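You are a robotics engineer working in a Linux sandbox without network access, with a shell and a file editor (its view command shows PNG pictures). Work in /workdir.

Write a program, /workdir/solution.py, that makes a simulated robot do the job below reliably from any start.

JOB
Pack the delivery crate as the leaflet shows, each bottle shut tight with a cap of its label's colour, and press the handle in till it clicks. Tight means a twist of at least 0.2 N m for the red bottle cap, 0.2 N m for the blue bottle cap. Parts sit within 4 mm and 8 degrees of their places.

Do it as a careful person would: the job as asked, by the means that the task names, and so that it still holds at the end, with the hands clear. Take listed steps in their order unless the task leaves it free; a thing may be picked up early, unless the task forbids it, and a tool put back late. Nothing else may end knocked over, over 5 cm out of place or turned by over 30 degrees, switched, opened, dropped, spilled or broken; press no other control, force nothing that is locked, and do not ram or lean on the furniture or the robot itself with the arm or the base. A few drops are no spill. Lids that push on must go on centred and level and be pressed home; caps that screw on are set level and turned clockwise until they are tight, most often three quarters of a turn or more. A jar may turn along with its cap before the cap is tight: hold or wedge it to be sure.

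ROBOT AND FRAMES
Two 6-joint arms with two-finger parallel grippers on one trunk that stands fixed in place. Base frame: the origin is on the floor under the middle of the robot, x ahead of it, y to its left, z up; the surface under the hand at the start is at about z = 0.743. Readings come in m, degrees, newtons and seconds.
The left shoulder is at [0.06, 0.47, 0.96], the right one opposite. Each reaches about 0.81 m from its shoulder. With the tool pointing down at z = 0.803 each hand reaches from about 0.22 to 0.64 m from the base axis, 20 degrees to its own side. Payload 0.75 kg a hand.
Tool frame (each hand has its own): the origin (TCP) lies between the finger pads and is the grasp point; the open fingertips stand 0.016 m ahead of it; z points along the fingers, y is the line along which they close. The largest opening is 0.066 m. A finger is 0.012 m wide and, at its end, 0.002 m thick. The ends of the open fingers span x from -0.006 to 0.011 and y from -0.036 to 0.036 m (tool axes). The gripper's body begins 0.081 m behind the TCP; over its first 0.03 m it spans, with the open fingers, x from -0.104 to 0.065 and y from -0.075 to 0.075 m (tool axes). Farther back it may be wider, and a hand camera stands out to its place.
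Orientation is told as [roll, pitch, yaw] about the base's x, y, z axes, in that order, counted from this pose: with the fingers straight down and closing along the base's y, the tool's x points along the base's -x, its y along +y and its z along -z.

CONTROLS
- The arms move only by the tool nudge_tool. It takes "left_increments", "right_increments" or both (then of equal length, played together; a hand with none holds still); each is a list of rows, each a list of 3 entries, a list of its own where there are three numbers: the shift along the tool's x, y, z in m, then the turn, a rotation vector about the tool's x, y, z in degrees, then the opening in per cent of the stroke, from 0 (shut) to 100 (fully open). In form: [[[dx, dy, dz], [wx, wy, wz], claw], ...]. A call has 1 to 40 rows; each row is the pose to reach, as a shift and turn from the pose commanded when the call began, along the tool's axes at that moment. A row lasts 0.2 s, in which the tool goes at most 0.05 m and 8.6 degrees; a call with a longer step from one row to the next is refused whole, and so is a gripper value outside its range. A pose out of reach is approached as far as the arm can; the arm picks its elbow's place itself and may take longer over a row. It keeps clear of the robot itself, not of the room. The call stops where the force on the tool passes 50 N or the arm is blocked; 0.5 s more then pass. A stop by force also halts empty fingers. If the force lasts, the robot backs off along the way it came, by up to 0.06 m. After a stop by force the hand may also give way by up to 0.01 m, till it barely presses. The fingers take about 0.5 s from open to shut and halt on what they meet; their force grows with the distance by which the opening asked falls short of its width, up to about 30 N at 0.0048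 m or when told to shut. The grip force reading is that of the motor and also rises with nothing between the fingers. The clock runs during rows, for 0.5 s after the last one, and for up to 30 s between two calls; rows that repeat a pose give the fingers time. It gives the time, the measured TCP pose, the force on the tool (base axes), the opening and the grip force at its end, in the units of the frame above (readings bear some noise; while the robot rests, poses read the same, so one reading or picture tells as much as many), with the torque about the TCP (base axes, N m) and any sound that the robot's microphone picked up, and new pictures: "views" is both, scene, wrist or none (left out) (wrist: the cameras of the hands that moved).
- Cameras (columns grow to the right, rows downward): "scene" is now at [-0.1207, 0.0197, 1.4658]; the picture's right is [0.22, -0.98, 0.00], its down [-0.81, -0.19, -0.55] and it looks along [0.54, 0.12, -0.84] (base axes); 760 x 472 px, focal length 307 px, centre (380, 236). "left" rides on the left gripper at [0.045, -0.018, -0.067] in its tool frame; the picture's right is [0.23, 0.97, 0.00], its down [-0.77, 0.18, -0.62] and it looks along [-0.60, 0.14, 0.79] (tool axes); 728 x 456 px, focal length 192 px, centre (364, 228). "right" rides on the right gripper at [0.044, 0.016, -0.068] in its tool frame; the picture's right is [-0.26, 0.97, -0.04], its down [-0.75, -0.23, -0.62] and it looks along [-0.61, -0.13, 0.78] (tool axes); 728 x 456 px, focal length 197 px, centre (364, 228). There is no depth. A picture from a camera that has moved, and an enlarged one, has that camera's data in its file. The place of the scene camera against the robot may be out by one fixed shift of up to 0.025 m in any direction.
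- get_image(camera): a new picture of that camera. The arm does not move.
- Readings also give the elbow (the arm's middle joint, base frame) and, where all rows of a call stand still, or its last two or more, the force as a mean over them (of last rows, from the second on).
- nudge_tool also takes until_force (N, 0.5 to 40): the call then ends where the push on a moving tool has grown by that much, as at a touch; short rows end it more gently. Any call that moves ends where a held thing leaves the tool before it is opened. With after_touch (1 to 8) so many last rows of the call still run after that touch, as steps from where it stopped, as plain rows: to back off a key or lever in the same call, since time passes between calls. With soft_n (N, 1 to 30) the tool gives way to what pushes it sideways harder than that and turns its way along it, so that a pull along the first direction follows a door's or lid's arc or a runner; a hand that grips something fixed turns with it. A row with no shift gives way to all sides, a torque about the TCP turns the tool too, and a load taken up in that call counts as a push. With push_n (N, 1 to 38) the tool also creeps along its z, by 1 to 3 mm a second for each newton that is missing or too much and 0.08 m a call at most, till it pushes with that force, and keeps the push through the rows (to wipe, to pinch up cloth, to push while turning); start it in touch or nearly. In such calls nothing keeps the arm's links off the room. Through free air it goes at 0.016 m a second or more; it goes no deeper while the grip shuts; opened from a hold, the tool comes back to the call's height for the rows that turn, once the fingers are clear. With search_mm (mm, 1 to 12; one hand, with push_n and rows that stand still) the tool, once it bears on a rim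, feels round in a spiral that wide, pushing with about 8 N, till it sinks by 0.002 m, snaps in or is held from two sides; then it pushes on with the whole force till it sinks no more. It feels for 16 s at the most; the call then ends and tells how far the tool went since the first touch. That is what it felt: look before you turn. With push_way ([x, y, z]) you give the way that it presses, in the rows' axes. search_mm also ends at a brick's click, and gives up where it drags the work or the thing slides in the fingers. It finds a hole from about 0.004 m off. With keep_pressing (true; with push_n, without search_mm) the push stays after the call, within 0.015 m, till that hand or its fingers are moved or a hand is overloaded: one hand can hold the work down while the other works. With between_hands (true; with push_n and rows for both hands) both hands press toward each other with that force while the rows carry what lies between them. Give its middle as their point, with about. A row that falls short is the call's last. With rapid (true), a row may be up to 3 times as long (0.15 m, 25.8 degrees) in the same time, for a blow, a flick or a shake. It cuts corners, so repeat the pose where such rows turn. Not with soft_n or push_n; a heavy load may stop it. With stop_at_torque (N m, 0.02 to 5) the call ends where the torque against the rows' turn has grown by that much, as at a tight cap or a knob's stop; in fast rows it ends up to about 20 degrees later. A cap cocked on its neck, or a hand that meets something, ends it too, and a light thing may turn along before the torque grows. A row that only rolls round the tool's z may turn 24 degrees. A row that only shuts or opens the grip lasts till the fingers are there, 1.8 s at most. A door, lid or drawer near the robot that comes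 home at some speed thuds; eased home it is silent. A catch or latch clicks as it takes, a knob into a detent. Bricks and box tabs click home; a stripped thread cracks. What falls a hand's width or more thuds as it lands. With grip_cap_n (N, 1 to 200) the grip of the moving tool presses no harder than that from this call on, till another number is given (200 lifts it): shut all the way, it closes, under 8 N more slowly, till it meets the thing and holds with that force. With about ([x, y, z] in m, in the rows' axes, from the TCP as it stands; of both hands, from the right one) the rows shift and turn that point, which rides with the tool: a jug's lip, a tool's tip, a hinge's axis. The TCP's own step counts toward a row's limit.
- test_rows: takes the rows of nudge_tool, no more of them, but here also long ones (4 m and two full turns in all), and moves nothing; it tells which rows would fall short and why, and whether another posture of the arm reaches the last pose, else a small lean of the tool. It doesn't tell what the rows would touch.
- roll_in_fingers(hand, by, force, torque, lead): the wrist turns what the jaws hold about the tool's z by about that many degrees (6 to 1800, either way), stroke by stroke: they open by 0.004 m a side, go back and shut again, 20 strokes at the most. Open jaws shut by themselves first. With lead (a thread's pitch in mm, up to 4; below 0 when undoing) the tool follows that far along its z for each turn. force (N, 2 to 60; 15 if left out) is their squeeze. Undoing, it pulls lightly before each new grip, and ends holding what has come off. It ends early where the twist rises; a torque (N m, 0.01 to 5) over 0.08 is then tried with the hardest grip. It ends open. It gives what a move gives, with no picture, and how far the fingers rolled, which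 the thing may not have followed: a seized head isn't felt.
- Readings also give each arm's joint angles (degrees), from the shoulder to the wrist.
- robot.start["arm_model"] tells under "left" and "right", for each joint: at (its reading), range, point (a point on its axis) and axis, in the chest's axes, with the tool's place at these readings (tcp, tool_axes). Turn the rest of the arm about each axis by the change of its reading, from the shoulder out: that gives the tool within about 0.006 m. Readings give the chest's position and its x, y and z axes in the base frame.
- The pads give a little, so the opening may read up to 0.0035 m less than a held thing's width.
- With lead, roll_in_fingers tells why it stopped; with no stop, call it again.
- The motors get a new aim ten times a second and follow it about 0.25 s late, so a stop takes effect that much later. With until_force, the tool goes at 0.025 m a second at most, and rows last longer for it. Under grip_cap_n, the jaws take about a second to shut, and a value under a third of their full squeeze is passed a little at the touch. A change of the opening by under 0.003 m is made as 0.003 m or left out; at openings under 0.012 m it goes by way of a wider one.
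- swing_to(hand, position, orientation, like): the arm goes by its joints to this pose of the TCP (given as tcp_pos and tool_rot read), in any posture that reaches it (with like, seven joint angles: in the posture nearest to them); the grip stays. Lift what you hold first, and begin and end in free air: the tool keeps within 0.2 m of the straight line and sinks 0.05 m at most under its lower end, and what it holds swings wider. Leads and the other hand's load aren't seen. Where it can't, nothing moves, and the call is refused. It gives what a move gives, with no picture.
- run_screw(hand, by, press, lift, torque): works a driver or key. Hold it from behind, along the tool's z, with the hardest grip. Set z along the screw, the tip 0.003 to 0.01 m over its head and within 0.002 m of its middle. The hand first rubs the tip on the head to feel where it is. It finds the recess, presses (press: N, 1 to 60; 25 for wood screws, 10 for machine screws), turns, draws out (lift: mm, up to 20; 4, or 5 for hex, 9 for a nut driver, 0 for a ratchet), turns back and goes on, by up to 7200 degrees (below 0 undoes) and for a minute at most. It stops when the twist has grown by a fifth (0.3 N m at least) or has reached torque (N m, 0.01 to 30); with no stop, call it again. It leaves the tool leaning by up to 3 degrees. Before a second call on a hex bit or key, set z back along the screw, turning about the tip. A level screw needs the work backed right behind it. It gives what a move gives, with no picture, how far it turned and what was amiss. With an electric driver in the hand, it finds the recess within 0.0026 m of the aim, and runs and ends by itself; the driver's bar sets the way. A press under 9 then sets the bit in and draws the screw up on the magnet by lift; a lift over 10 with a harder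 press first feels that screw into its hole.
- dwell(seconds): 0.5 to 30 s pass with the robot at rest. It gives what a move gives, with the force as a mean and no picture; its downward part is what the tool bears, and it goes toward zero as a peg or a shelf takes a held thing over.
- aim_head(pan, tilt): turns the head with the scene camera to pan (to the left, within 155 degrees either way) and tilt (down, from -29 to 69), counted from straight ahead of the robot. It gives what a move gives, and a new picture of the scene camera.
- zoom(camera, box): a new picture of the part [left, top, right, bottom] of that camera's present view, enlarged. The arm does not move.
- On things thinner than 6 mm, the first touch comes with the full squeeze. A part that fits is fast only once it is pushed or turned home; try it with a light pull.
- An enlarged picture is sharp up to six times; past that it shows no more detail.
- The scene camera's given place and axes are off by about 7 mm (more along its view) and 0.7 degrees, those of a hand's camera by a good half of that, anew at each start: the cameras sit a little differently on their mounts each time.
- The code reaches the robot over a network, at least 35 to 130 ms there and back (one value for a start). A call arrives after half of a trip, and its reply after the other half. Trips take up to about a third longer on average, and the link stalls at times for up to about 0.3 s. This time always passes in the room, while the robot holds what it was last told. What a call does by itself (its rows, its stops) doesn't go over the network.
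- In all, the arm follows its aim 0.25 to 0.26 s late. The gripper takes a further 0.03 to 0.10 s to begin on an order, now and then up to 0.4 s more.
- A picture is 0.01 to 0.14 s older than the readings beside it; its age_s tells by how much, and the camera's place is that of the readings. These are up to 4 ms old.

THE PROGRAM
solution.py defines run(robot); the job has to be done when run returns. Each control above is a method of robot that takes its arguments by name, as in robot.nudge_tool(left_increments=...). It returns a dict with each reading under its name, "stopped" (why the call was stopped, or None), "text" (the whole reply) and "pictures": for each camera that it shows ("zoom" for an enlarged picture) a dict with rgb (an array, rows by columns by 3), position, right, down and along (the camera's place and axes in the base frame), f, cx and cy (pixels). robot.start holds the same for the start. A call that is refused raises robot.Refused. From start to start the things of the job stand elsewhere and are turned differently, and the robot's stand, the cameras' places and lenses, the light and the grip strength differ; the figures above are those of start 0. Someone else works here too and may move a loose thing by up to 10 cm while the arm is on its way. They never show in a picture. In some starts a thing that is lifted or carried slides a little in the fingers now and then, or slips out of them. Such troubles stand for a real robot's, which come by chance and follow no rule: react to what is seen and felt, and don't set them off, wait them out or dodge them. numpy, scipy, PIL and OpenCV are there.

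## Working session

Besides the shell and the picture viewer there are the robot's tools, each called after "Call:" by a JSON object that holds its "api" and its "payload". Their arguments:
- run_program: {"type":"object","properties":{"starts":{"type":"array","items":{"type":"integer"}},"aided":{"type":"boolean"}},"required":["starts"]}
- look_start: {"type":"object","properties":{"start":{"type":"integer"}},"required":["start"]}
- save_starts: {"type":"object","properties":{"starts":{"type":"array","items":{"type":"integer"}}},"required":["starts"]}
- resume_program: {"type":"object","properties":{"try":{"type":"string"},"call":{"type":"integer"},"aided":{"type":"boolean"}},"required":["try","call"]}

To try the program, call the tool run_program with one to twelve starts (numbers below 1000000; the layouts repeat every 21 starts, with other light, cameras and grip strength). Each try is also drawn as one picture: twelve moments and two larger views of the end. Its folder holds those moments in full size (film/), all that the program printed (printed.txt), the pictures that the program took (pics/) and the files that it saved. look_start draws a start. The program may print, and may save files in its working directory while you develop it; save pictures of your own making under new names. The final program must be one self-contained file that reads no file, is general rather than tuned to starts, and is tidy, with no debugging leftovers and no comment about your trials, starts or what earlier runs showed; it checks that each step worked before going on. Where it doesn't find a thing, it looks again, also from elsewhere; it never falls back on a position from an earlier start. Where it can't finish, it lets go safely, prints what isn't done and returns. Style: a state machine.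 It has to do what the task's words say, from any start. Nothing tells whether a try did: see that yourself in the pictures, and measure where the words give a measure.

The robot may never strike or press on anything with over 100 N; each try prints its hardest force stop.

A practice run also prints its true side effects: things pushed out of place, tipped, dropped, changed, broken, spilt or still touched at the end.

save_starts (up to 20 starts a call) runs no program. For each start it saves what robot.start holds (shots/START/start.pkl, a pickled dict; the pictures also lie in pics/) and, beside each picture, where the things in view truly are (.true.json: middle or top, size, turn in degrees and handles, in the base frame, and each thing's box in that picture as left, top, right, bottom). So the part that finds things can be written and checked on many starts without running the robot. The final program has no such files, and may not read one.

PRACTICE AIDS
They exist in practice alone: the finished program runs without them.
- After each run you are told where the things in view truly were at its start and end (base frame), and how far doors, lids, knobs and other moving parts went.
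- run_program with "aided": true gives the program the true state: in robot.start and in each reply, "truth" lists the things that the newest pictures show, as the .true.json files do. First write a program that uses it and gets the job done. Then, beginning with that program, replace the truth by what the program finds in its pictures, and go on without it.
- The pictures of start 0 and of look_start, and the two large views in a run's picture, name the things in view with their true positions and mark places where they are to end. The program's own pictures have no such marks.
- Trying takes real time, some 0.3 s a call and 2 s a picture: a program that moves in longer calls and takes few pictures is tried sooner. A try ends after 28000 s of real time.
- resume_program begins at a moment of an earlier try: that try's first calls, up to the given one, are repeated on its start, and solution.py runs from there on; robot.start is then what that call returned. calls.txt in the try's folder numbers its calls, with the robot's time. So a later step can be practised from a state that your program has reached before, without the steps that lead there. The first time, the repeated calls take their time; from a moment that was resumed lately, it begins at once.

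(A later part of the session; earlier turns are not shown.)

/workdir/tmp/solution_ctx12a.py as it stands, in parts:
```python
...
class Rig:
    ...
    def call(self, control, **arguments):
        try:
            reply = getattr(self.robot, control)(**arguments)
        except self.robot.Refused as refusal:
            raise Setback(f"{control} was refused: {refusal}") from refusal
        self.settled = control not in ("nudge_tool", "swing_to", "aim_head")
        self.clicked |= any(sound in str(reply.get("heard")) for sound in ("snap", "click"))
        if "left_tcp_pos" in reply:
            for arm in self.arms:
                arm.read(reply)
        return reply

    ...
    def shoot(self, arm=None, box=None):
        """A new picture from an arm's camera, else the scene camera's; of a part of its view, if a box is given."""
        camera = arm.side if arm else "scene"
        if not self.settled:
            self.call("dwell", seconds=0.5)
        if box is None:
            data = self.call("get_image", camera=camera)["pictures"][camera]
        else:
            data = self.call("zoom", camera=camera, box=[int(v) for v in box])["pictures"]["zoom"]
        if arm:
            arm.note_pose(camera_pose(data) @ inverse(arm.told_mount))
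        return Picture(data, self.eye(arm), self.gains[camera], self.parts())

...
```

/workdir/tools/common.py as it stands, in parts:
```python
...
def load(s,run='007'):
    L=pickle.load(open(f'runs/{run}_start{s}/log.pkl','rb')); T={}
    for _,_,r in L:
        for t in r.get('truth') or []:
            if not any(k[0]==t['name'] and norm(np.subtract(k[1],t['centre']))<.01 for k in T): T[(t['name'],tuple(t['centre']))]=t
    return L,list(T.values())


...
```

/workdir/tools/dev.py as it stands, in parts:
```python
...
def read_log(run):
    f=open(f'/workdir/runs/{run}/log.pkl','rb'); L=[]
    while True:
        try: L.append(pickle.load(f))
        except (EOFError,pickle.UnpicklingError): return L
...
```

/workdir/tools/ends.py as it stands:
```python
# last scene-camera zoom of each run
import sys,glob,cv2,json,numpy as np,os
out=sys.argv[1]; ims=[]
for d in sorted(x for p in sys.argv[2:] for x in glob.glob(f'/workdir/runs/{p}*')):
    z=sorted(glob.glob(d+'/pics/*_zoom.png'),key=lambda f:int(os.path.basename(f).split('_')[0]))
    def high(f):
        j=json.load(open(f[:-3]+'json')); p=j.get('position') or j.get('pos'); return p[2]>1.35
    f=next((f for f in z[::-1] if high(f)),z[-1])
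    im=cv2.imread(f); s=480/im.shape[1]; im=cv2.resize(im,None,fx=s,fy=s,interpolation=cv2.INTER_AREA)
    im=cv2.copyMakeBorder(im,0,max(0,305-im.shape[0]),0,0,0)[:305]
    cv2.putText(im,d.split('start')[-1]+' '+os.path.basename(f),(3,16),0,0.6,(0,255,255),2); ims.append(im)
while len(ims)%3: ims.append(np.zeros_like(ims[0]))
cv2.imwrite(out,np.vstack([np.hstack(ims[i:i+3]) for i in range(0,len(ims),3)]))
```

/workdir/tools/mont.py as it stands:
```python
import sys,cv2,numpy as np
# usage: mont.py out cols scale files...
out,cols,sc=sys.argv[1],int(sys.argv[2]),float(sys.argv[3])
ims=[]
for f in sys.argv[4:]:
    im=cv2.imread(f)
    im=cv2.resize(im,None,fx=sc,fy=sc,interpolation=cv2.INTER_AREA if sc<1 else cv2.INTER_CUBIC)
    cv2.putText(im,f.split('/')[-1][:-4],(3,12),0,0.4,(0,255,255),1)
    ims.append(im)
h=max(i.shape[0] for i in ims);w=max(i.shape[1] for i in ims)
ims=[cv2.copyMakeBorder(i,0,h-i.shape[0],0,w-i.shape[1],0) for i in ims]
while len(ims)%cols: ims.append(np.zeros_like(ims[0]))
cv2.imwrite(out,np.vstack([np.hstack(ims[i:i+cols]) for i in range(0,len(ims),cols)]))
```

Call:
{"api": "run_program", "payload": {"starts": [7361,7363,7365,7366,7369,7358,7362,8410]}}

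```text
start 7361: the program ran to its end; ended at 1310 s after 1172 calls; force stops 0; side effects: none; picture: runs/057_start7361/film.png
truly, at the start (base frame, m): long divider middle [0.47, 0.171, 0.765], turned 28.0 degrees; short divider middle [0.452, 0.205, 0.765], turned 28.0 degrees; ice pack middle [0.595, 0.249, 0.781], turned 85.0 degrees; short divider middle [0.434, 0.24, 0.765], turned 28.0 degrees; ice pack middle [0.311, 0.005, 0.781], turned -17.0 degrees; black coffee bottle middle [0.489, -0.36, 0.802], turned -3.0 degrees; black coffee bottle middle [0.633, 0.38, 0.802], turned 111.0 degrees; milk coffee bottle middle [0.67, -0.048, 0.802], turned -117.0 degrees; milk coffee bottle middle [0.542, -0.245, 0.802], turned -110.0 degrees; red bottle cap middle [0.359, -0.007, 0.743], turned 35.0 degrees; red bottle cap middle [0.332, -0.078, 0.743], turned 19.0 degrees; blue bottle cap middle [0.542, 0.337, 0.743], turned 168.0 degrees; blue bottle cap middle [0.595, -0.173, 0.743], turned -141.0 degrees; carrying handle middle [0.379, -0.235, 0.744], turned -99.0 degrees; slotted stand middle [0.452, 0.205, 0.744], turned -152.0 degrees; delivery crate middle [0.512, 0.013, 0.767], turned -82.0 degrees
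truly, at the end (base frame, m): long divider middle [0.513, 0.013, 0.768], turned -82.0 degrees; short divider middle [0.515, -0.003, 0.768], turned 8.0 degrees; ice pack middle [0.482, 0.008, 0.791], turned 98.0 degrees; short divider middle [0.51, 0.029, 0.768], turned 8.0 degrees; ice pack middle [0.543, 0.017, 0.791], turned 98.0 degrees; black coffee bottle middle [0.476, 0.055, 0.811], turned 95.0 degrees; black coffee bottle middle [0.536, 0.063, 0.811], turned 96.0 degrees; milk coffee bottle middle [0.489, -0.037, 0.811], turned -175.0 degrees; milk coffee bottle middle [0.549, -0.029, 0.811], turned -84.0 degrees; red bottle cap middle [0.536, 0.063, 0.873], turned -45.0 degrees; red bottle cap middle [0.476, 0.055, 0.873], turned -110.0 degrees; blue bottle cap middle [0.489, -0.037, 0.873], turned -119.0 degrees; blue bottle cap middle [0.549, -0.029, 0.873], turned 103.0 degrees; carrying handle middle [0.512, 0.013, 0.845], turned 98.0 degrees; blue drip filter middle [0.285, -0.408, 0.767], turned -128.0 degrees; red drip filter middle [0.398, -0.415, 0.767], turned -71.0 degrees
the blue cap is tight at 0.52 N m
the red cap is tight at 0.56 N m
the blue cap is tight at 0.57 N m
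the red cap is tight at 0.66 N m
the handle has clicked in
the crate is packed

start 7363: the program ran to its end; ended at 1691 s after 1245 calls; force stops 0; side effects: none; picture: runs/057_start7363/film.png
truly, at the start (base frame, m): long divider middle [0.374, 0.257, 0.763], turned 66.0 degrees; short divider middle [0.34, 0.272, 0.763], turned 66.0 degrees; ice pack middle [0.471, -0.261, 0.779], turned -177.0 degrees; short divider middle [0.306, 0.288, 0.763], turned 66.0 degrees; ice pack middle [0.451, 0.275, 0.779], turned -159.0 degrees; black coffee bottle middle [0.543, -0.028, 0.798], turned -1.0 degrees; black coffee bottle middle [0.505, 0.142, 0.798], turned 169.0 degrees; milk coffee bottle middle [0.319, 0.448, 0.798], turned -81.0 degrees; milk coffee bottle middle [0.6, -0.118, 0.798], turned 107.0 degrees; red bottle cap middle [0.257, 0.124, 0.742], turned 147.0 degrees; red bottle cap middle [0.292, 0.075, 0.742], turned -81.0 degrees; blue bottle cap middle [0.205, 0.234, 0.742], turned -52.0 degrees; blue bottle cap middle [0.212, -0.028, 0.742], turned -57.0 degrees; carrying handle middle [0.399, -0.131, 0.743], turned -86.0 degrees; delivery crate middle [0.393, 0.085, 0.765], turned -83.0 degrees; slotted stand middle [0.34, 0.272, 0.743], turned -114.0 degrees
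truly, at the end (base frame, m): short divider middle [0.339, 0.107, 0.766], turned 121.0 degrees; ice pack middle [0.336, 0.141, 0.788], turned -149.0 degrees; short divider middle [0.365, 0.123, 0.766], turned 121.0 degrees; ice pack middle [0.366, 0.091, 0.788], turned -149.0 degrees; black coffee bottle middle [0.376, 0.162, 0.808], turned -61.0 degrees; black coffee bottle middle [0.405, 0.113, 0.808], turned 119.0 degrees; milk coffee bottle middle [0.328, 0.068, 0.808], turned -150.0 degrees; milk coffee bottle middle [0.299, 0.117, 0.808], turned 27.0 degrees; red bottle cap middle [0.405, 0.113, 0.867], turned -97.0 degrees; red bottle cap middle [0.376, 0.162, 0.867], turned 88.0 degrees; blue bottle cap middle [0.299, 0.117, 0.867], turned -101.0 degrees; blue bottle cap middle [0.328, 0.068, 0.867], turned 2.0 degrees; carrying handle middle [0.352, 0.115, 0.84], turned -149.0 degrees; red drip filter middle [0.407, -0.355, 0.763], turned -76.0 degrees; blue drip filter middle [0.264, -0.379, 0.763], turned -116.0 degrees; gold filter lid middle [0.32, -0.476, 0.748], turned -60.0 degrees
bring: the right arm was stopped: stopped in row 6 (right hand): the held thing left the tool; the commanded pose is now the measured one
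sink: the red bottle cannot be put there as it lies in the fingers
the blue cap is tight at 1.40 N m
the red cap is tight at 0.68 N m
the red cap is tight at 0.75 N m
the blue cap is tight at 1.18 N m
the handle has clicked in
the crate is packed

start 7365: the program ran to its end; ended at 1400 s after 1268 calls; force stops 0; side effects: none; picture: runs/057_start7365/film.png
truly, at the start (base frame, m): long divider middle [0.41, 0.238, 0.761], turned 88.0 degrees; short divider middle [0.371, 0.239, 0.761], turned 88.0 degrees; ice pack middle [0.539, -0.347, 0.778], turned -9.0 degrees; short divider middle [0.35, 0.234, 0.761], turned 87.0 degrees; ice pack middle [0.627, 0.14, 0.778], turned -99.0 degrees; black coffee bottle middle [0.667, -0.078, 0.799], turned 154.0 degrees; black coffee bottle middle [0.541, 0.283, 0.799], turned -87.0 degrees; milk coffee bottle middle [0.544, -0.231, 0.799], turned 58.0 degrees; milk coffee bottle middle [0.386, -0.125, 0.799], turned -148.0 degrees; red bottle cap middle [0.564, 0.165, 0.739], turned -8.0 degrees; red bottle cap middle [0.336, 0.112, 0.739], turned 114.0 degrees; blue bottle cap middle [0.379, 0.034, 0.739], turned -123.0 degrees; blue bottle cap middle [0.327, -0.026, 0.739], turned 20.0 degrees; carrying handle middle [0.363, -0.281, 0.74], turned -96.0 degrees; delivery crate middle [0.516, 0.005, 0.763], turned -127.0 degrees; slotted stand middle [0.371, 0.239, 0.74], turned -92.0 degrees
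truly, at the end (base frame, m): ice pack middle [0.491, 0.024, 0.788], turned 51.0 degrees; ice pack middle [0.539, -0.013, 0.788], turned -128.0 degrees; black coffee bottle middle [0.521, 0.062, 0.809], turned 139.0 degrees; black coffee bottle middle [0.569, 0.023, 0.809], turned -41.0 degrees; milk coffee bottle middle [0.509, -0.051, 0.809], turned 49.0 degrees; milk coffee bottle middle [0.461, -0.013, 0.809], turned -130.0 degrees; red bottle cap middle [0.521, 0.062, 0.871], turned -156.0 degrees; red bottle cap middle [0.569, 0.023, 0.871], turned 55.0 degrees; blue bottle cap middle [0.461, -0.013, 0.871], turned 134.0 degrees; blue bottle cap middle [0.509, -0.051, 0.871], turned 171.0 degrees; carrying handle middle [0.515, 0.005, 0.843], turned 51.0 degrees; blue drip filter middle [0.31, -0.444, 0.762], turned -96.0 degrees; red drip filter middle [0.459, -0.468, 0.762], turned -104.0 degrees; gold filter lid middle [0.364, -0.539, 0.745], turned -112.0 degrees; slotted stand middle [0.368, 0.239, 0.74], turned -91.0 degrees; gold drip filter middle [0.565, -0.488, 0.762], turned -127.0 degrees
the red cap is tight at 1.04 N m
the red cap is tight at 0.98 N m
the blue cap is tight at 1.07 N m
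the blue cap is tight at 0.83 N m
the handle has clicked in
the crate is packed

start 7366: the program ran to its end; ended at 1326 s after 1173 calls; force stops 0; side effects: none; picture: runs/057_start7366/film.png
truly, at the start (base frame, m): long divider middle [0.366, 0.328, 0.759], turned 82.0 degrees; short divider middle [0.312, 0.342, 0.765], turned 75.0 degrees; ice pack middle [0.53, 0.37, 0.781], turned -148.0 degrees; short divider middle [0.276, 0.352, 0.765], turned 75.0 degrees; ice pack middle [0.637, -0.189, 0.781], turned 33.0 degrees; black coffee bottle middle [0.431, 0.326, 0.8], turned -56.0 degrees; black coffee bottle middle [0.29, 0.076, 0.8], turned -90.0 degrees; milk coffee bottle middle [0.513, 0.489, 0.8], turned 2.0 degrees; milk coffee bottle middle [0.562, 0.187, 0.8], turned -110.0 degrees; red bottle cap middle [0.299, 0.212, 0.744], turned -68.0 degrees; red bottle cap middle [0.25, 0.159, 0.744], turned -160.0 degrees; blue bottle cap middle [0.283, 0.486, 0.744], turned 68.0 degrees; blue bottle cap middle [0.513, -0.242, 0.744], turned -13.0 degrees; carrying handle middle [0.401, -0.139, 0.745], turned -90.0 degrees; delivery crate middle [0.44, 0.157, 0.767], turned -80.0 degrees; slotted stand middle [0.312, 0.342, 0.745], turned -105.0 degrees
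truly, at the end (base frame, m): ice pack middle [0.464, 0.054, 0.79], turned -111.0 degrees; ice pack middle [0.409, 0.074, 0.79], turned 70.0 degrees; black coffee bottle middle [0.48, 0.095, 0.81], turned -113.0 degrees; black coffee bottle middle [0.426, 0.116, 0.81], turned -24.0 degrees; milk coffee bottle middle [0.448, 0.012, 0.81], turned -113.0 degrees; milk coffee bottle middle [0.394, 0.032, 0.81], turned -114.0 degrees; red bottle cap middle [0.426, 0.116, 0.869], turned 128.0 degrees; red bottle cap middle [0.48, 0.095, 0.869], turned 155.0 degrees; blue bottle cap middle [0.394, 0.032, 0.869], turned 99.0 degrees; blue bottle cap middle [0.448, 0.012, 0.869], turned -86.0 degrees; carrying handle middle [0.436, 0.064, 0.842], turned 69.0 degrees; blue drip filter middle [0.345, -0.31, 0.767], turned -98.0 degrees; gold filter lid middle [0.391, -0.411, 0.75], turned -59.0 degrees; slotted stand middle [0.307, 0.344, 0.745], turned -103.0 degrees; red drip filter middle [0.486, -0.381, 0.767], turned -110.0 degrees; locking peg middle [0.371, -0.552, 0.744], turned -79.0 degrees
the blue cap is tight at 0.60 N m
the red cap is tight at 0.57 N m
the blue cap is tight at 0.62 N m
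the red cap is tight at 0.61 N m
the handle has clicked in
the crate is packed

start 7369: the program ran to its end; ended at 1270 s after 1085 calls; force stops 0; side effects: none; picture: runs/057_start7369/film.png
truly, at the start (base frame, m): long divider middle [0.505, 0.209, 0.773], turned -132.0 degrees; short divider middle [0.473, 0.238, 0.773], turned 48.0 degrees; ice pack middle [0.621, 0.016, 0.792], turned 31.0 degrees; short divider middle [0.442, 0.267, 0.773], turned 48.0 degrees; ice pack middle [0.601, -0.13, 0.792], turned 178.0 degrees; black coffee bottle middle [0.622, 0.194, 0.814], turned -117.0 degrees; black coffee bottle middle [0.514, -0.301, 0.814], turned 50.0 degrees; milk coffee bottle middle [0.656, -0.326, 0.814], turned -49.0 degrees; milk coffee bottle middle [0.693, 0.088, 0.814], turned -83.0 degrees; red bottle cap middle [0.304, -0.052, 0.749], turned 68.0 degrees; red bottle cap middle [0.282, 0.053, 0.749], turned 155.0 degrees; blue bottle cap middle [0.371, 0.142, 0.749], turned -7.0 degrees; blue bottle cap middle [0.235, -0.189, 0.749], turned -3.0 degrees; carrying handle middle [0.36, -0.279, 0.751], turned -104.0 degrees; gold drip filter middle [0.446, -0.479, 0.77], turned -128.0 degrees; red drip filter middle [0.32, -0.44, 0.77], turned -103.0 degrees
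truly, at the end (base frame, m): long divider middle [0.437, -0.04, 0.778], turned 84.0 degrees; short divider middle [0.435, -0.057, 0.778], turned 174.0 degrees; ice pack middle [0.404, -0.036, 0.802], turned 84.0 degrees; short divider middle [0.438, -0.022, 0.778], turned 174.0 degrees; ice pack middle [0.469, -0.043, 0.802], turned 84.0 degrees; black coffee bottle middle [0.475, 0.008, 0.825], turned -98.0 degrees; black coffee bottle middle [0.409, 0.015, 0.825], turned 81.0 degrees; milk coffee bottle middle [0.465, -0.094, 0.825], turned -8.0 degrees; milk coffee bottle middle [0.398, -0.087, 0.825], turned -99.0 degrees; red bottle cap middle [0.409, 0.015, 0.893], turned -76.0 degrees; red bottle cap middle [0.475, 0.008, 0.893], turned -19.0 degrees; blue bottle cap middle [0.398, -0.087, 0.893], turned -74.0 degrees; blue bottle cap middle [0.465, -0.094, 0.893], turned 138.0 degrees; carrying handle middle [0.436, -0.04, 0.862], turned 84.0 degrees; red drip filter middle [0.32, -0.44, 0.77], turned -103.0 degrees; blue drip filter middle [0.218, -0.416, 0.77], turned -103.0 degrees
the red cap is tight at 0.60 N m
the red cap is tight at 0.70 N m
the blue cap is tight at 0.57 N m
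the blue cap is tight at 0.66 N m
the handle has clicked in
the crate is packed

start 7358: the program ran to its end; ended at 1290 s after 1157 calls; force stops 0; side effects: none; picture: runs/057_start7358/film.png
truly, at the start (base frame, m): long divider middle [0.474, 0.322, 0.766], turned -110.0 degrees; short divider middle [0.435, 0.336, 0.766], turned 70.0 degrees; ice pack middle [0.686, 0.198, 0.784], turned -112.0 degrees; short divider middle [0.396, 0.35, 0.766], turned -110.0 degrees; ice pack middle [0.651, 0.297, 0.784], turned 4.0 degrees; black coffee bottle middle [0.655, -0.054, 0.806], turned 112.0 degrees; black coffee bottle middle [0.546, -0.164, 0.806], turned -92.0 degrees; milk coffee bottle middle [0.632, 0.035, 0.806], turned -133.0 degrees; milk coffee bottle middle [0.325, -0.023, 0.806], turned -104.0 degrees; red bottle cap middle [0.63, 0.152, 0.743], turned 143.0 degrees; red bottle cap middle [0.368, 0.163, 0.743], turned -96.0 degrees; blue bottle cap middle [0.283, -0.087, 0.743], turned -35.0 degrees; blue bottle cap middle [0.373, 0.074, 0.743], turned -50.0 degrees; carrying handle middle [0.391, -0.19, 0.744], turned -103.0 degrees; delivery crate middle [0.496, 0.079, 0.768], turned -97.0 degrees; slotted stand middle [0.435, 0.336, 0.744], turned -110.0 degrees
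truly, at the end (base frame, m): ice pack middle [0.528, 0.075, 0.794], turned -98.0 degrees; ice pack middle [0.465, 0.083, 0.794], turned 83.0 degrees; black coffee bottle middle [0.471, 0.133, 0.816], turned 169.0 degrees; black coffee bottle middle [0.535, 0.124, 0.816], turned 170.0 degrees; milk coffee bottle middle [0.457, 0.034, 0.816], turned 170.0 degrees; milk coffee bottle middle [0.522, 0.025, 0.816], turned -100.0 degrees; red bottle cap middle [0.471, 0.133, 0.882], turned -106.0 degrees; red bottle cap middle [0.535, 0.124, 0.882], turned 103.0 degrees; blue bottle cap middle [0.457, 0.034, 0.882], turned -127.0 degrees; blue bottle cap middle [0.522, 0.025, 0.882], turned 178.0 degrees; carrying handle middle [0.496, 0.079, 0.853], turned 82.0 degrees; blue drip filter middle [0.288, -0.349, 0.765], turned -114.0 degrees; red drip filter middle [0.421, -0.374, 0.765], turned -72.0 degrees; gold filter lid middle [0.269, -0.437, 0.748], turned -70.0 degrees; slotted stand middle [0.431, 0.337, 0.744], turned -110.0 degrees; blue filter lid middle [0.411, -0.502, 0.748], turned -69.0 degrees
the blue cap is tight at 0.54 N m
the blue cap is tight at 0.64 N m
the red cap is tight at 0.61 N m
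the red cap is tight at 0.58 N m
the handle has clicked in
the crate is packed

start 7362: the program ran to its end; ended at 1192 s after 1143 calls; force stops 0; side effects: none; picture: runs/057_start7362/film.png
truly, at the start (base frame, m): long divider middle [0.374, 0.38, 0.776], turned 111.0 degrees; short divider middle [0.356, 0.368, 0.776], turned 114.0 degrees; ice pack middle [0.632, 0.024, 0.791], turned 63.0 degrees; short divider middle [0.323, 0.353, 0.776], turned 114.0 degrees; ice pack middle [0.475, 0.329, 0.791], turned -61.0 degrees; black coffee bottle middle [0.703, 0.23, 0.811], turned -156.0 degrees; black coffee bottle middle [0.367, 0.205, 0.811], turned 56.0 degrees; milk coffee bottle middle [0.544, 0.431, 0.811], turned -170.0 degrees; milk coffee bottle middle [0.659, -0.115, 0.811], turned -73.0 degrees; red bottle cap middle [0.447, -0.029, 0.755], turned 130.0 degrees; red bottle cap middle [0.404, 0.053, 0.755], turned -4.0 degrees; blue bottle cap middle [0.684, 0.096, 0.755], turned -81.0 degrees; blue bottle cap middle [0.367, 0.002, 0.755], turned -71.0 degrees; carrying handle middle [0.468, -0.17, 0.756], turned -83.0 degrees; delivery crate middle [0.53, 0.194, 0.778], turned -116.0 degrees; slotted stand middle [0.356, 0.368, 0.756], turned -66.0 degrees
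truly, at the end (base frame, m): ice pack middle [0.473, 0.207, 0.801], turned -123.0 degrees; short divider middle [0.505, 0.204, 0.779], turned 147.0 degrees; ice pack middle [0.521, 0.177, 0.801], turned -123.0 degrees; black coffee bottle middle [0.496, 0.244, 0.82], turned 145.0 degrees; black coffee bottle middle [0.545, 0.213, 0.82], turned 56.0 degrees; milk coffee bottle middle [0.497, 0.138, 0.82], turned 146.0 degrees; milk coffee bottle middle [0.449, 0.169, 0.82], turned -35.0 degrees; red bottle cap middle [0.496, 0.244, 0.879], turned 97.0 degrees; red bottle cap middle [0.545, 0.213, 0.879], turned -23.0 degrees; blue bottle cap middle [0.449, 0.169, 0.879], turned -85.0 degrees; blue bottle cap middle [0.497, 0.138, 0.879], turned -120.0 degrees; carrying handle middle [0.497, 0.192, 0.853], turned -123.0 degrees; slotted stand middle [0.355, 0.367, 0.756], turned -67.0 degrees; blue drip filter middle [0.449, -0.32, 0.775], turned -83.0 degrees; gold filter lid middle [0.455, -0.417, 0.761], turned -114.0 degrees; locking peg middle [0.494, -0.507, 0.755], turned -81.0 degrees
the blue cap is tight at 0.58 N m
the red cap is tight at 0.52 N m
the blue cap is tight at 0.51 N m
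the red cap is tight at 0.39 N m
the handle has clicked in
the crate is packed

start 8410: the program ran to its end; ended at 1388 s after 1260 calls; force stops 0; side effects: none; picture: runs/057_start8410/film.png
truly, at the start (base frame, m): long divider middle [0.411, 0.226, 0.764], turned 107.0 degrees; short divider middle [0.371, 0.214, 0.764], turned 107.0 degrees; ice pack middle [0.539, -0.298, 0.782], turned 54.0 degrees; short divider middle [0.331, 0.202, 0.764], turned 107.0 degrees; ice pack middle [0.66, -0.049, 0.782], turned -20.0 degrees; black coffee bottle middle [0.679, 0.2, 0.804], turned 3.0 degrees; black coffee bottle middle [0.655, -0.159, 0.804], turned -79.0 degrees; milk coffee bottle middle [0.656, -0.295, 0.804], turned 8.0 degrees; milk coffee bottle middle [0.527, 0.285, 0.804], turned -117.0 degrees; red bottle cap middle [0.517, 0.175, 0.74], turned -152.0 degrees; red bottle cap middle [0.324, 0.03, 0.74], turned -179.0 degrees; blue bottle cap middle [0.369, -0.098, 0.74], turned -91.0 degrees; blue bottle cap middle [0.51, -0.133, 0.74], turned 111.0 degrees; carrying handle middle [0.392, -0.264, 0.742], turned -85.0 degrees; slotted stand middle [0.371, 0.214, 0.742], turned -73.0 degrees; delivery crate middle [0.527, 0.018, 0.766], turned -117.0 degrees
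truly, at the end (base frame, m): ice pack middle [0.557, 0.004, 0.792], turned 63.0 degrees; ice pack middle [0.498, 0.031, 0.792], turned 63.0 degrees; black coffee bottle middle [0.521, 0.077, 0.814], turned -30.0 degrees; black coffee bottle middle [0.579, 0.047, 0.814], turned -119.0 degrees; milk coffee bottle middle [0.534, -0.042, 0.814], turned 61.0 degrees; milk coffee bottle middle [0.476, -0.012, 0.814], turned 150.0 degrees; red bottle cap middle [0.521, 0.077, 0.88], turned 49.0 degrees; red bottle cap middle [0.579, 0.047, 0.88], turned 99.0 degrees; blue bottle cap middle [0.534, -0.042, 0.88], turned -173.0 degrees; blue bottle cap middle [0.476, -0.012, 0.88], turned -79.0 degrees; carrying handle middle [0.527, 0.018, 0.85], turned 63.0 degrees; blue drip filter middle [0.337, -0.426, 0.76], turned -92.0 degrees; red drip filter middle [0.442, -0.43, 0.76], turned -92.0 degrees; gold filter lid middle [0.295, -0.542, 0.746], turned -145.0 degrees; blue filter lid middle [0.468, -0.524, 0.746], turned -129.0 degrees; slotted stand middle [0.37, 0.214, 0.742], turned -73.0 degrees
the red cap is tight at 0.54 N m
the blue cap is tight at 0.57 N m
the blue cap is tight at 0.64 N m
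the red cap is tight at 0.50 N m
the handle has clicked in
the crate is packed
```

```bash
cd /workdir; python3 tools/ends.py tmp/q3.png 057_; python3 tools/mont.py tmp/q4.png 4 0.5 runs/057_start7363/film/*.png; python3 tools/mont.py tmp/q5.png 4 0.5 runs/057_start7366/film/*.png
```

```text
(no output)
```

View /workdir/tmp/q3.png

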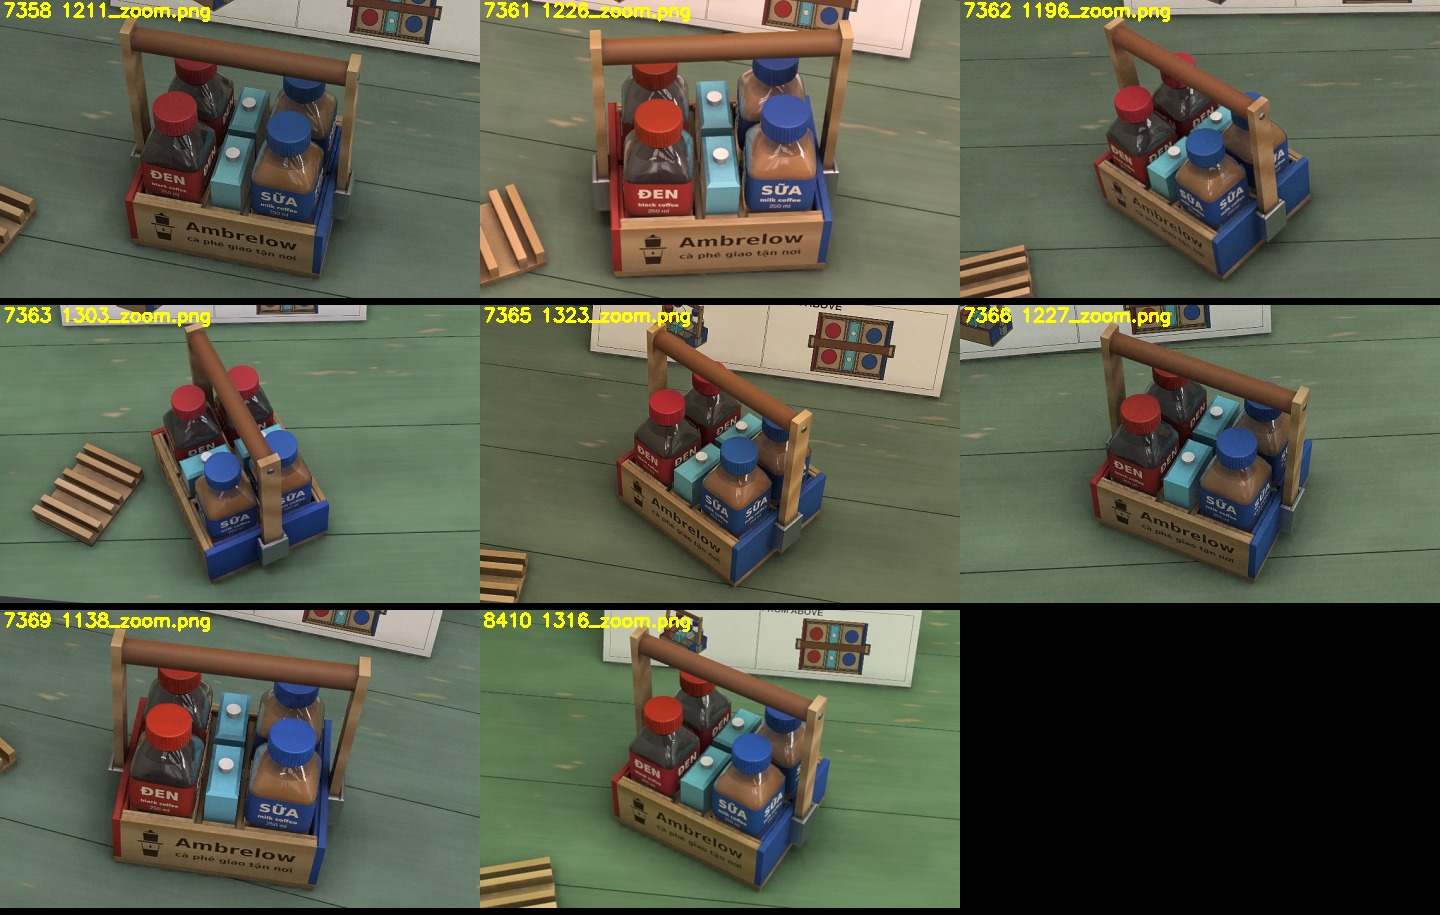

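View /workdir/tmp/q4.png

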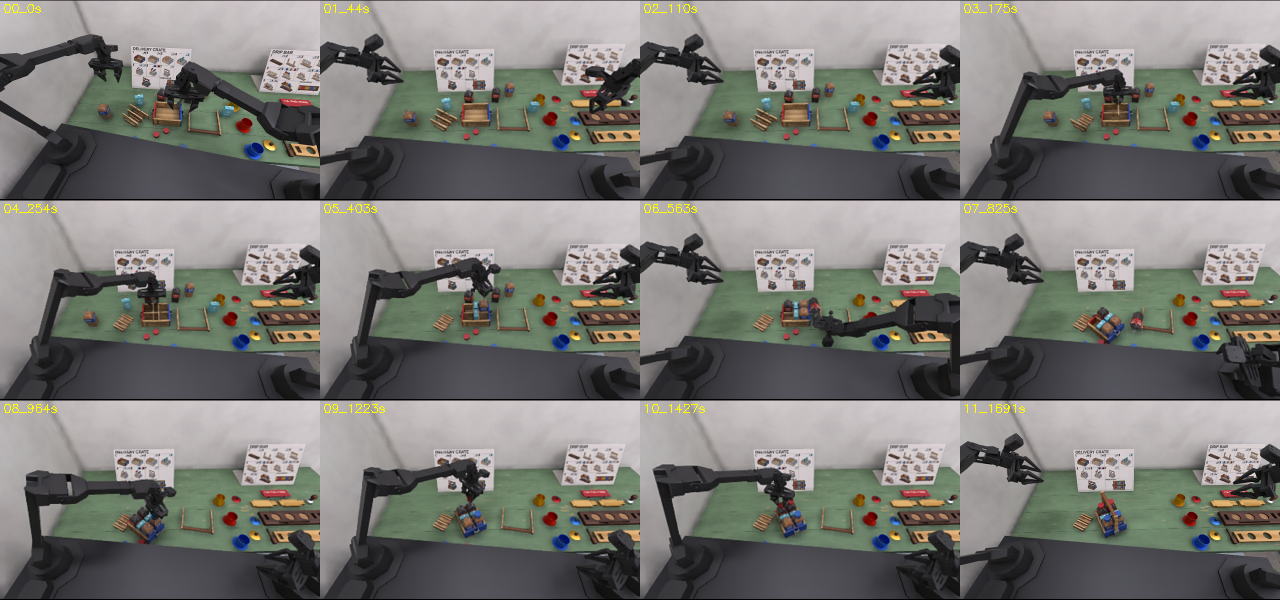

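View /workdir/tmp/q5.png

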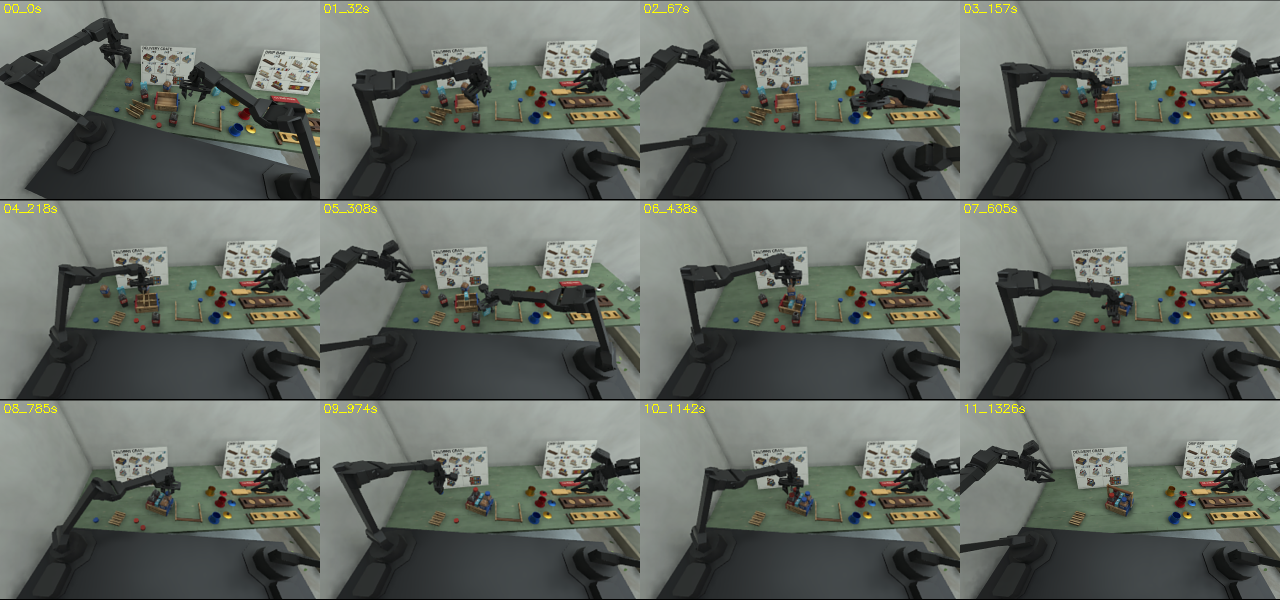

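```bash
cd /workdir && cat runs/057_start7363/pics/500_*.json | head -30; grep -n "def shift_crate" -A22 src/planner.py; grep -n "def make_room" -A22 src/planner.py; awk '$2>540 && $2<980 {printf "%s:%s:%s ", $1,$2,substr($4,1,3)}' runs/057_start7363/calls.txt
```

```text
{"position": [0.3443, -0.0921, 0.884], "right": [0.1168, -0.9033, -0.4129], "down": [-0.9746, -0.0244, -0.2223], "along": [0.1908, 0.4284, -0.8832], "f": 184.8, "cx": 364.0, "cy": 228.0, "age_s": 0.035}232:    def shift_crate(self, thing):
233-        """The best way to move the crate a little farther from a thing, or None."""
234-        crate, spots = self.place.crate, self.place.crate_shifts()
235-        gains = np.array([spot.gap(thing, 0.3) for spot in spots]) - crate.gap(thing, 0.3)
236-        return self.carry(crate, spots, 0, np.where(gains > 5 * MM, -80 * gains, np.inf))
237-
238-    def set_aside(self, thing, avoided):
239-        """The best way to bring a thing onto a free spot away from some bodies, or None."""
240-        spots, tolls = self.place.free_spots(thing, pinch_point(thing), np.add(COMMON_GROUND, (0, 0.5 * thing.middle[1])))
241-        apart = np.array([min(norm((spot.pose[:3, 3] - body.middle)[:2]) - body.radius for body in avoided) for spot in spots])
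242-        return self.carry(thing, spots, 0.02, tolls + 8 * np.exp(-apart / 0.06))
243-
244-    def make_room(self, thing, movable):
245-        """A carry that takes away one of the fewest movable things that keep the hands from a thing, or None."""
246-        options, obstacles = [], self.place.obstacles(thing)
247-        for grip in self.free_grips(thing, [body for body in obstacles if not any(map(body.rides_on, movable))]):
248-            hands = [Frame(backed_off(thing.pose @ grip.T, distance)) for distance in (0, 0.02, STANDOFF)]
249-            room = [part for hand in hands for part in grip.arm.gripper(hand, grip.width + 0.014)]
250-            near = [body for body in obstacles if min(body.gap(part) for part in room) < 5 * MM]
251-            options.append(([other for other in movable if any(body.rides_on(other) for body in near)], room))
252-        for blockers, room in sorted(options, key=lambda option: len(option[0]))[:8]:
253-            for other in blockers:
254-                if carry := self.shift_crate(thing) if other.shape is CRATE else self.set_aside(other, room):
244:    def make_room(self, thing, movable):
245-        """A carry that takes away one of the fewest movable things that keep the hands from a thing, or None."""
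246-        options, obstacles = [], self.place.obstacles(thing)
247-        for grip in self.free_grips(thing, [body for body in obstacles if not any(map(body.rides_on, movable))]):
248-            hands = [Frame(backed_off(thing.pose @ grip.T, distance)) for distance in (0, 0.02, STANDOFF)]
249-            room = [part for hand in hands for part in grip.arm.gripper(hand, grip.width + 0.014)]
250-            near = [body for body in obstacles if min(body.gap(part) for part in room) < 5 * MM]
251-            options.append(([other for other in movable if any(body.rides_on(other) for body in near)], room))
252-        for blockers, room in sorted(options, key=lambda option: len(option[0]))[:8]:
253-            for other in blockers:
254-                if carry := self.shift_crate(thing) if other.shape is CRATE else self.set_aside(other, room):
255-                    return carry
256-        return None
257-
258-    def fetch(self, thing):
259-        """The best way to bring a thing onto a spot near both arms, or None."""
260-        spots, tolls = self.place.free_spots(thing, thing.shape.middle, COMMON_GROUND)
261-        far = [max(norm(apply(spot.pose, thing.shape.middle) - arm.shoulder) for arm in self.place.rig.arms) for spot in spots]
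262-        return self.carry(thing, spots, 0.02, tolls + 50 * np.maximum(0, np.subtract(far, 0.56)))
263-
264-    def put_back(self, arm, origin):
265-        """A way to put a held thing down on a free spot, else in the frame that it came from."""
266-        thing, held = arm.load, inverse(arm.load.T)
451:544.1:zoo 452:544.1:get 453:544.4:get 454:555.5:swi 455:559.4:nud 456:563.1:nud 457:564.2:dwe 458:564.2:zoo 459:564.3:zoo 460:564.4:get 461:568.0:nud 462:569.2:nud 463:570.4:nud 464:571.4:dwe 465:571.5:zoo 466:571.6:zoo 467:571.6:get 468:592.6:nud 469:597.6:nud 470:598.7:dwe 471:598.8:zoo 472:598.8:zoo 473:598.9:get 474:603.8:nud 475:606.7:nud 476:609.7:nud 477:610.8:dwe 478:610.8:zoo 479:610.9:zoo 480:611.0:get 481:616.5:nud 482:617.6:dwe 483:617.6:zoo 484:617.7:zoo 485:617.8:get 486:622.5:nud 487:623.2:nud 488:625.4:nud 489:626.4:dwe 490:626.5:zoo 491:626.5:zoo 492:626.6:get 493:629.1:nud 494:630.2:dwe 495:630.3:zoo 496:630.3:zoo 497:630.4:get 498:632.8:nud 499:633.6:nud 500:634.7:dwe 501:634.7:zoo 502:634.8:zoo 503:634.9:get 504:637.2:nud 505:639.0:nud 506:640.1:dwe 507:640.1:zoo 508:640.2:zoo 509:640.3:get 510:643.6:nud 511:645.6:nud 512:647.2:nud 513:648.3:dwe 514:648.4:zoo 515:648.4:zoo 516:648.5:get 517:651.7:nud 518:652.8:dwe 519:652.9:zoo 520:653.0:zoo 521:653.0:get 522:658.5:nud 523:662.2:nud 524:663.2:dwe 525:663.3:zoo 526:663.4:zoo 527:663.4:get 528:668.6:nud 529:672.6:nud 530:678.5:nud 531:684.2:nud 532:690.0:nud 533:695.8:nud 534:701.5:nud 535:707.3:nud 536:713.1:nud 537:718.9:nud 538:724.6:nud 539:730.2:nud 540:735.8:nud 541:741.3:nud 542:742.5:nud 543:743.5:nud 544:745.4:nud 545:746.5:dwe 546:746.5:zoo 547:746.6:zoo 548:746.7:get 549:748.4:zoo 550:748.4:get 551:748.7:get 552:748.9:zoo 553:752.2:zoo 554:752.8:zoo 555:753.2:zoo 556:753.5:zoo 557:755.2:nud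 558:759.1:nud 559:760.3:nud 560:761.3:dwe 561:761.4:zoo 562:761.5:zoo 563:761.5:zoo 564:761.6:zoo 565:761.7:zoo 566:761.8:get 567:761.8:get 568:762.2:zoo 569:782.9:zoo 570:783.0:zoo 571:783.0:zoo 572:783.1:zoo 573:783.2:zoo 574:785.6:nud 575:786.9:dwe 576:786.9:get 577:790.3:nud 578:791.4:dwe 579:791.4:get 580:793.8:nud 581:794.8:dwe 582:794.9:get 583:799.4:nud 584:800.5:dwe 585:800.5:get 586:804.7:nud 587:805.8:dwe 588:805.9:get 589:809.0:nud 590:810.1:dwe 591:810.1:get 592:814.1:nud 593:815.7:nud 594:816.8:dwe 595:816.8:get 596:817.8:nud 597:821.8:nud 598:822.9:dwe 599:823.0:get 600:824.0:nud 601:825.0:dwe 602:825.1:get 603:826.0:nud 604:827.1:dwe 605:827.1:get 606:828.1:nud 607:831.9:nud 608:832.9:dwe 609:833.0:get 610:834.3:nud 611:835.4:dwe 612:835.4:get 613:836.4:nud 614:839.3:nud 615:845.7:dwe 616:845.8:zoo 617:845.9:get 618:846.1:get 619:858.0:nud 620:861.8:nud 621:862.7:nud 622:863.5:swi 623:869.0:nud 624:870.1:dwe 625:870.1:zoo 626:870.2:zoo 627:870.3:get 628:873.4:nud 629:874.8:nud 630:876.0:nud 631:877.0:dwe 632:877.1:zoo 633:877.2:zoo 634:877.5:get 635:884.7:nud 636:890.1:nud 637:891.2:dwe 638:891.2:zoo 639:891.3:zoo 640:891.4:get 641:894.1:nud 642:895.2:nud 643:897.0:nud 644:898.1:dwe 645:898.1:zoo 646:898.2:zoo 647:898.3:get 648:901.0:nud 649:902.2:nud 650:903.4:nud 651:904.3:nud 652:905.3:nud 653:906.4:dwe 654:906.4:zoo 655:906.5:zoo 656:906.6:get 657:908.9:nud 658:910.1:nud 659:911.6:nud 660:912.7:dwe 661:912.8:zoo 662:912.9:zoo 663:912.9:get 664:914.5:zoo 665:914.6:get 666:914.9:get 667:922.9:nud 668:926.7:nud 669:927.6:nud 670:928.4:swi 671:934.7:nud 672:940.5:nud 673:941.5:dwe 674:941.6:zoo 675:941.6:zoo 676:941.7:get 677:944.2:nud 678:945.9:nud 679:947.1:nud 680:948.1:dwe 681:948.2:zoo 682:948.2:zoo 683:948.3:get 684:955.4:nud 685:956.5:dwe 686:956.6:zoo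 687:956.6:zoo 688:956.7:get 689:959.3:nud 690:960.6:nud 691:962.6:nud 692:963.7:dwe 693:963.7:zoo 694:963.8:zoo 695:963.9:get 696:966.2:nud 697:967.4:nud 698:968.3:nud 699:969.4:dwe 700:969.5:zoo 701:969.5:zoo 702:969.6:get 703:971.8:nud 704:972.8:nud 705:974.4:nud 706:975.4:dwe 707:975.5:zoo 708:975.6:zoo 709:975.6:get 
```

```bash
cd /workdir && cat > tools/scenes.py <<'E'
# scenes.py out run t0 t1 [which]: the program's pictures between two robot times (which: scene = high camera only, all)
import sys,glob,cv2,json,numpy as np,os
out,run,t0,t1=sys.argv[1],sys.argv[2],float(sys.argv[3]),float(sys.argv[4]); which=(sys.argv[5:] or ['scene'])[0]
d=f'/workdir/runs/{run}'; fs=sorted(glob.glob(d+'/pics/*.png'),key=lambda f:int(os.path.basename(f).split('_')[0]))
calls=[l.split() for l in open(d+'/calls.txt')]
pc=[c for c in calls if c[3] in('zoom','get_image','aim_head')]
fs=[f for f in fs if not os.path.basename(f).startswith('000_')]
print(len(pc),len(fs)); ims=[]
for c,f in zip(pc[::-1],fs[::-1]):
    if t0<=float(c[1])<=t1 and (which=='all' or (json.load(open(f[:-3]+'json'))['position'][2]>1.35)==(which=='scene')):
        im=cv2.imread(f); s=320/im.shape[1]; im=cv2.resize(im,None,fx=s,fy=s,interpolation=cv2.INTER_AREA)
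        im=cv2.copyMakeBorder(im,0,max(0,202-im.shape[0]),0,0,0)[:202]
        cv2.putText(im,f'{c[0]} {c[1]}s',(3,14),0,0.5,(0,255,255),1); ims.insert(0,im)
while len(ims)%5: ims.append(np.zeros_like(ims[0]))
cv2.imwrite(out,np.vstack([np.hstack(ims[i:i+5]) for i in range(0,len(ims),5)]))
E
python3 tools/scenes.py tmp/q6.png 057_start7363 470 762
```

```text
534 534
```

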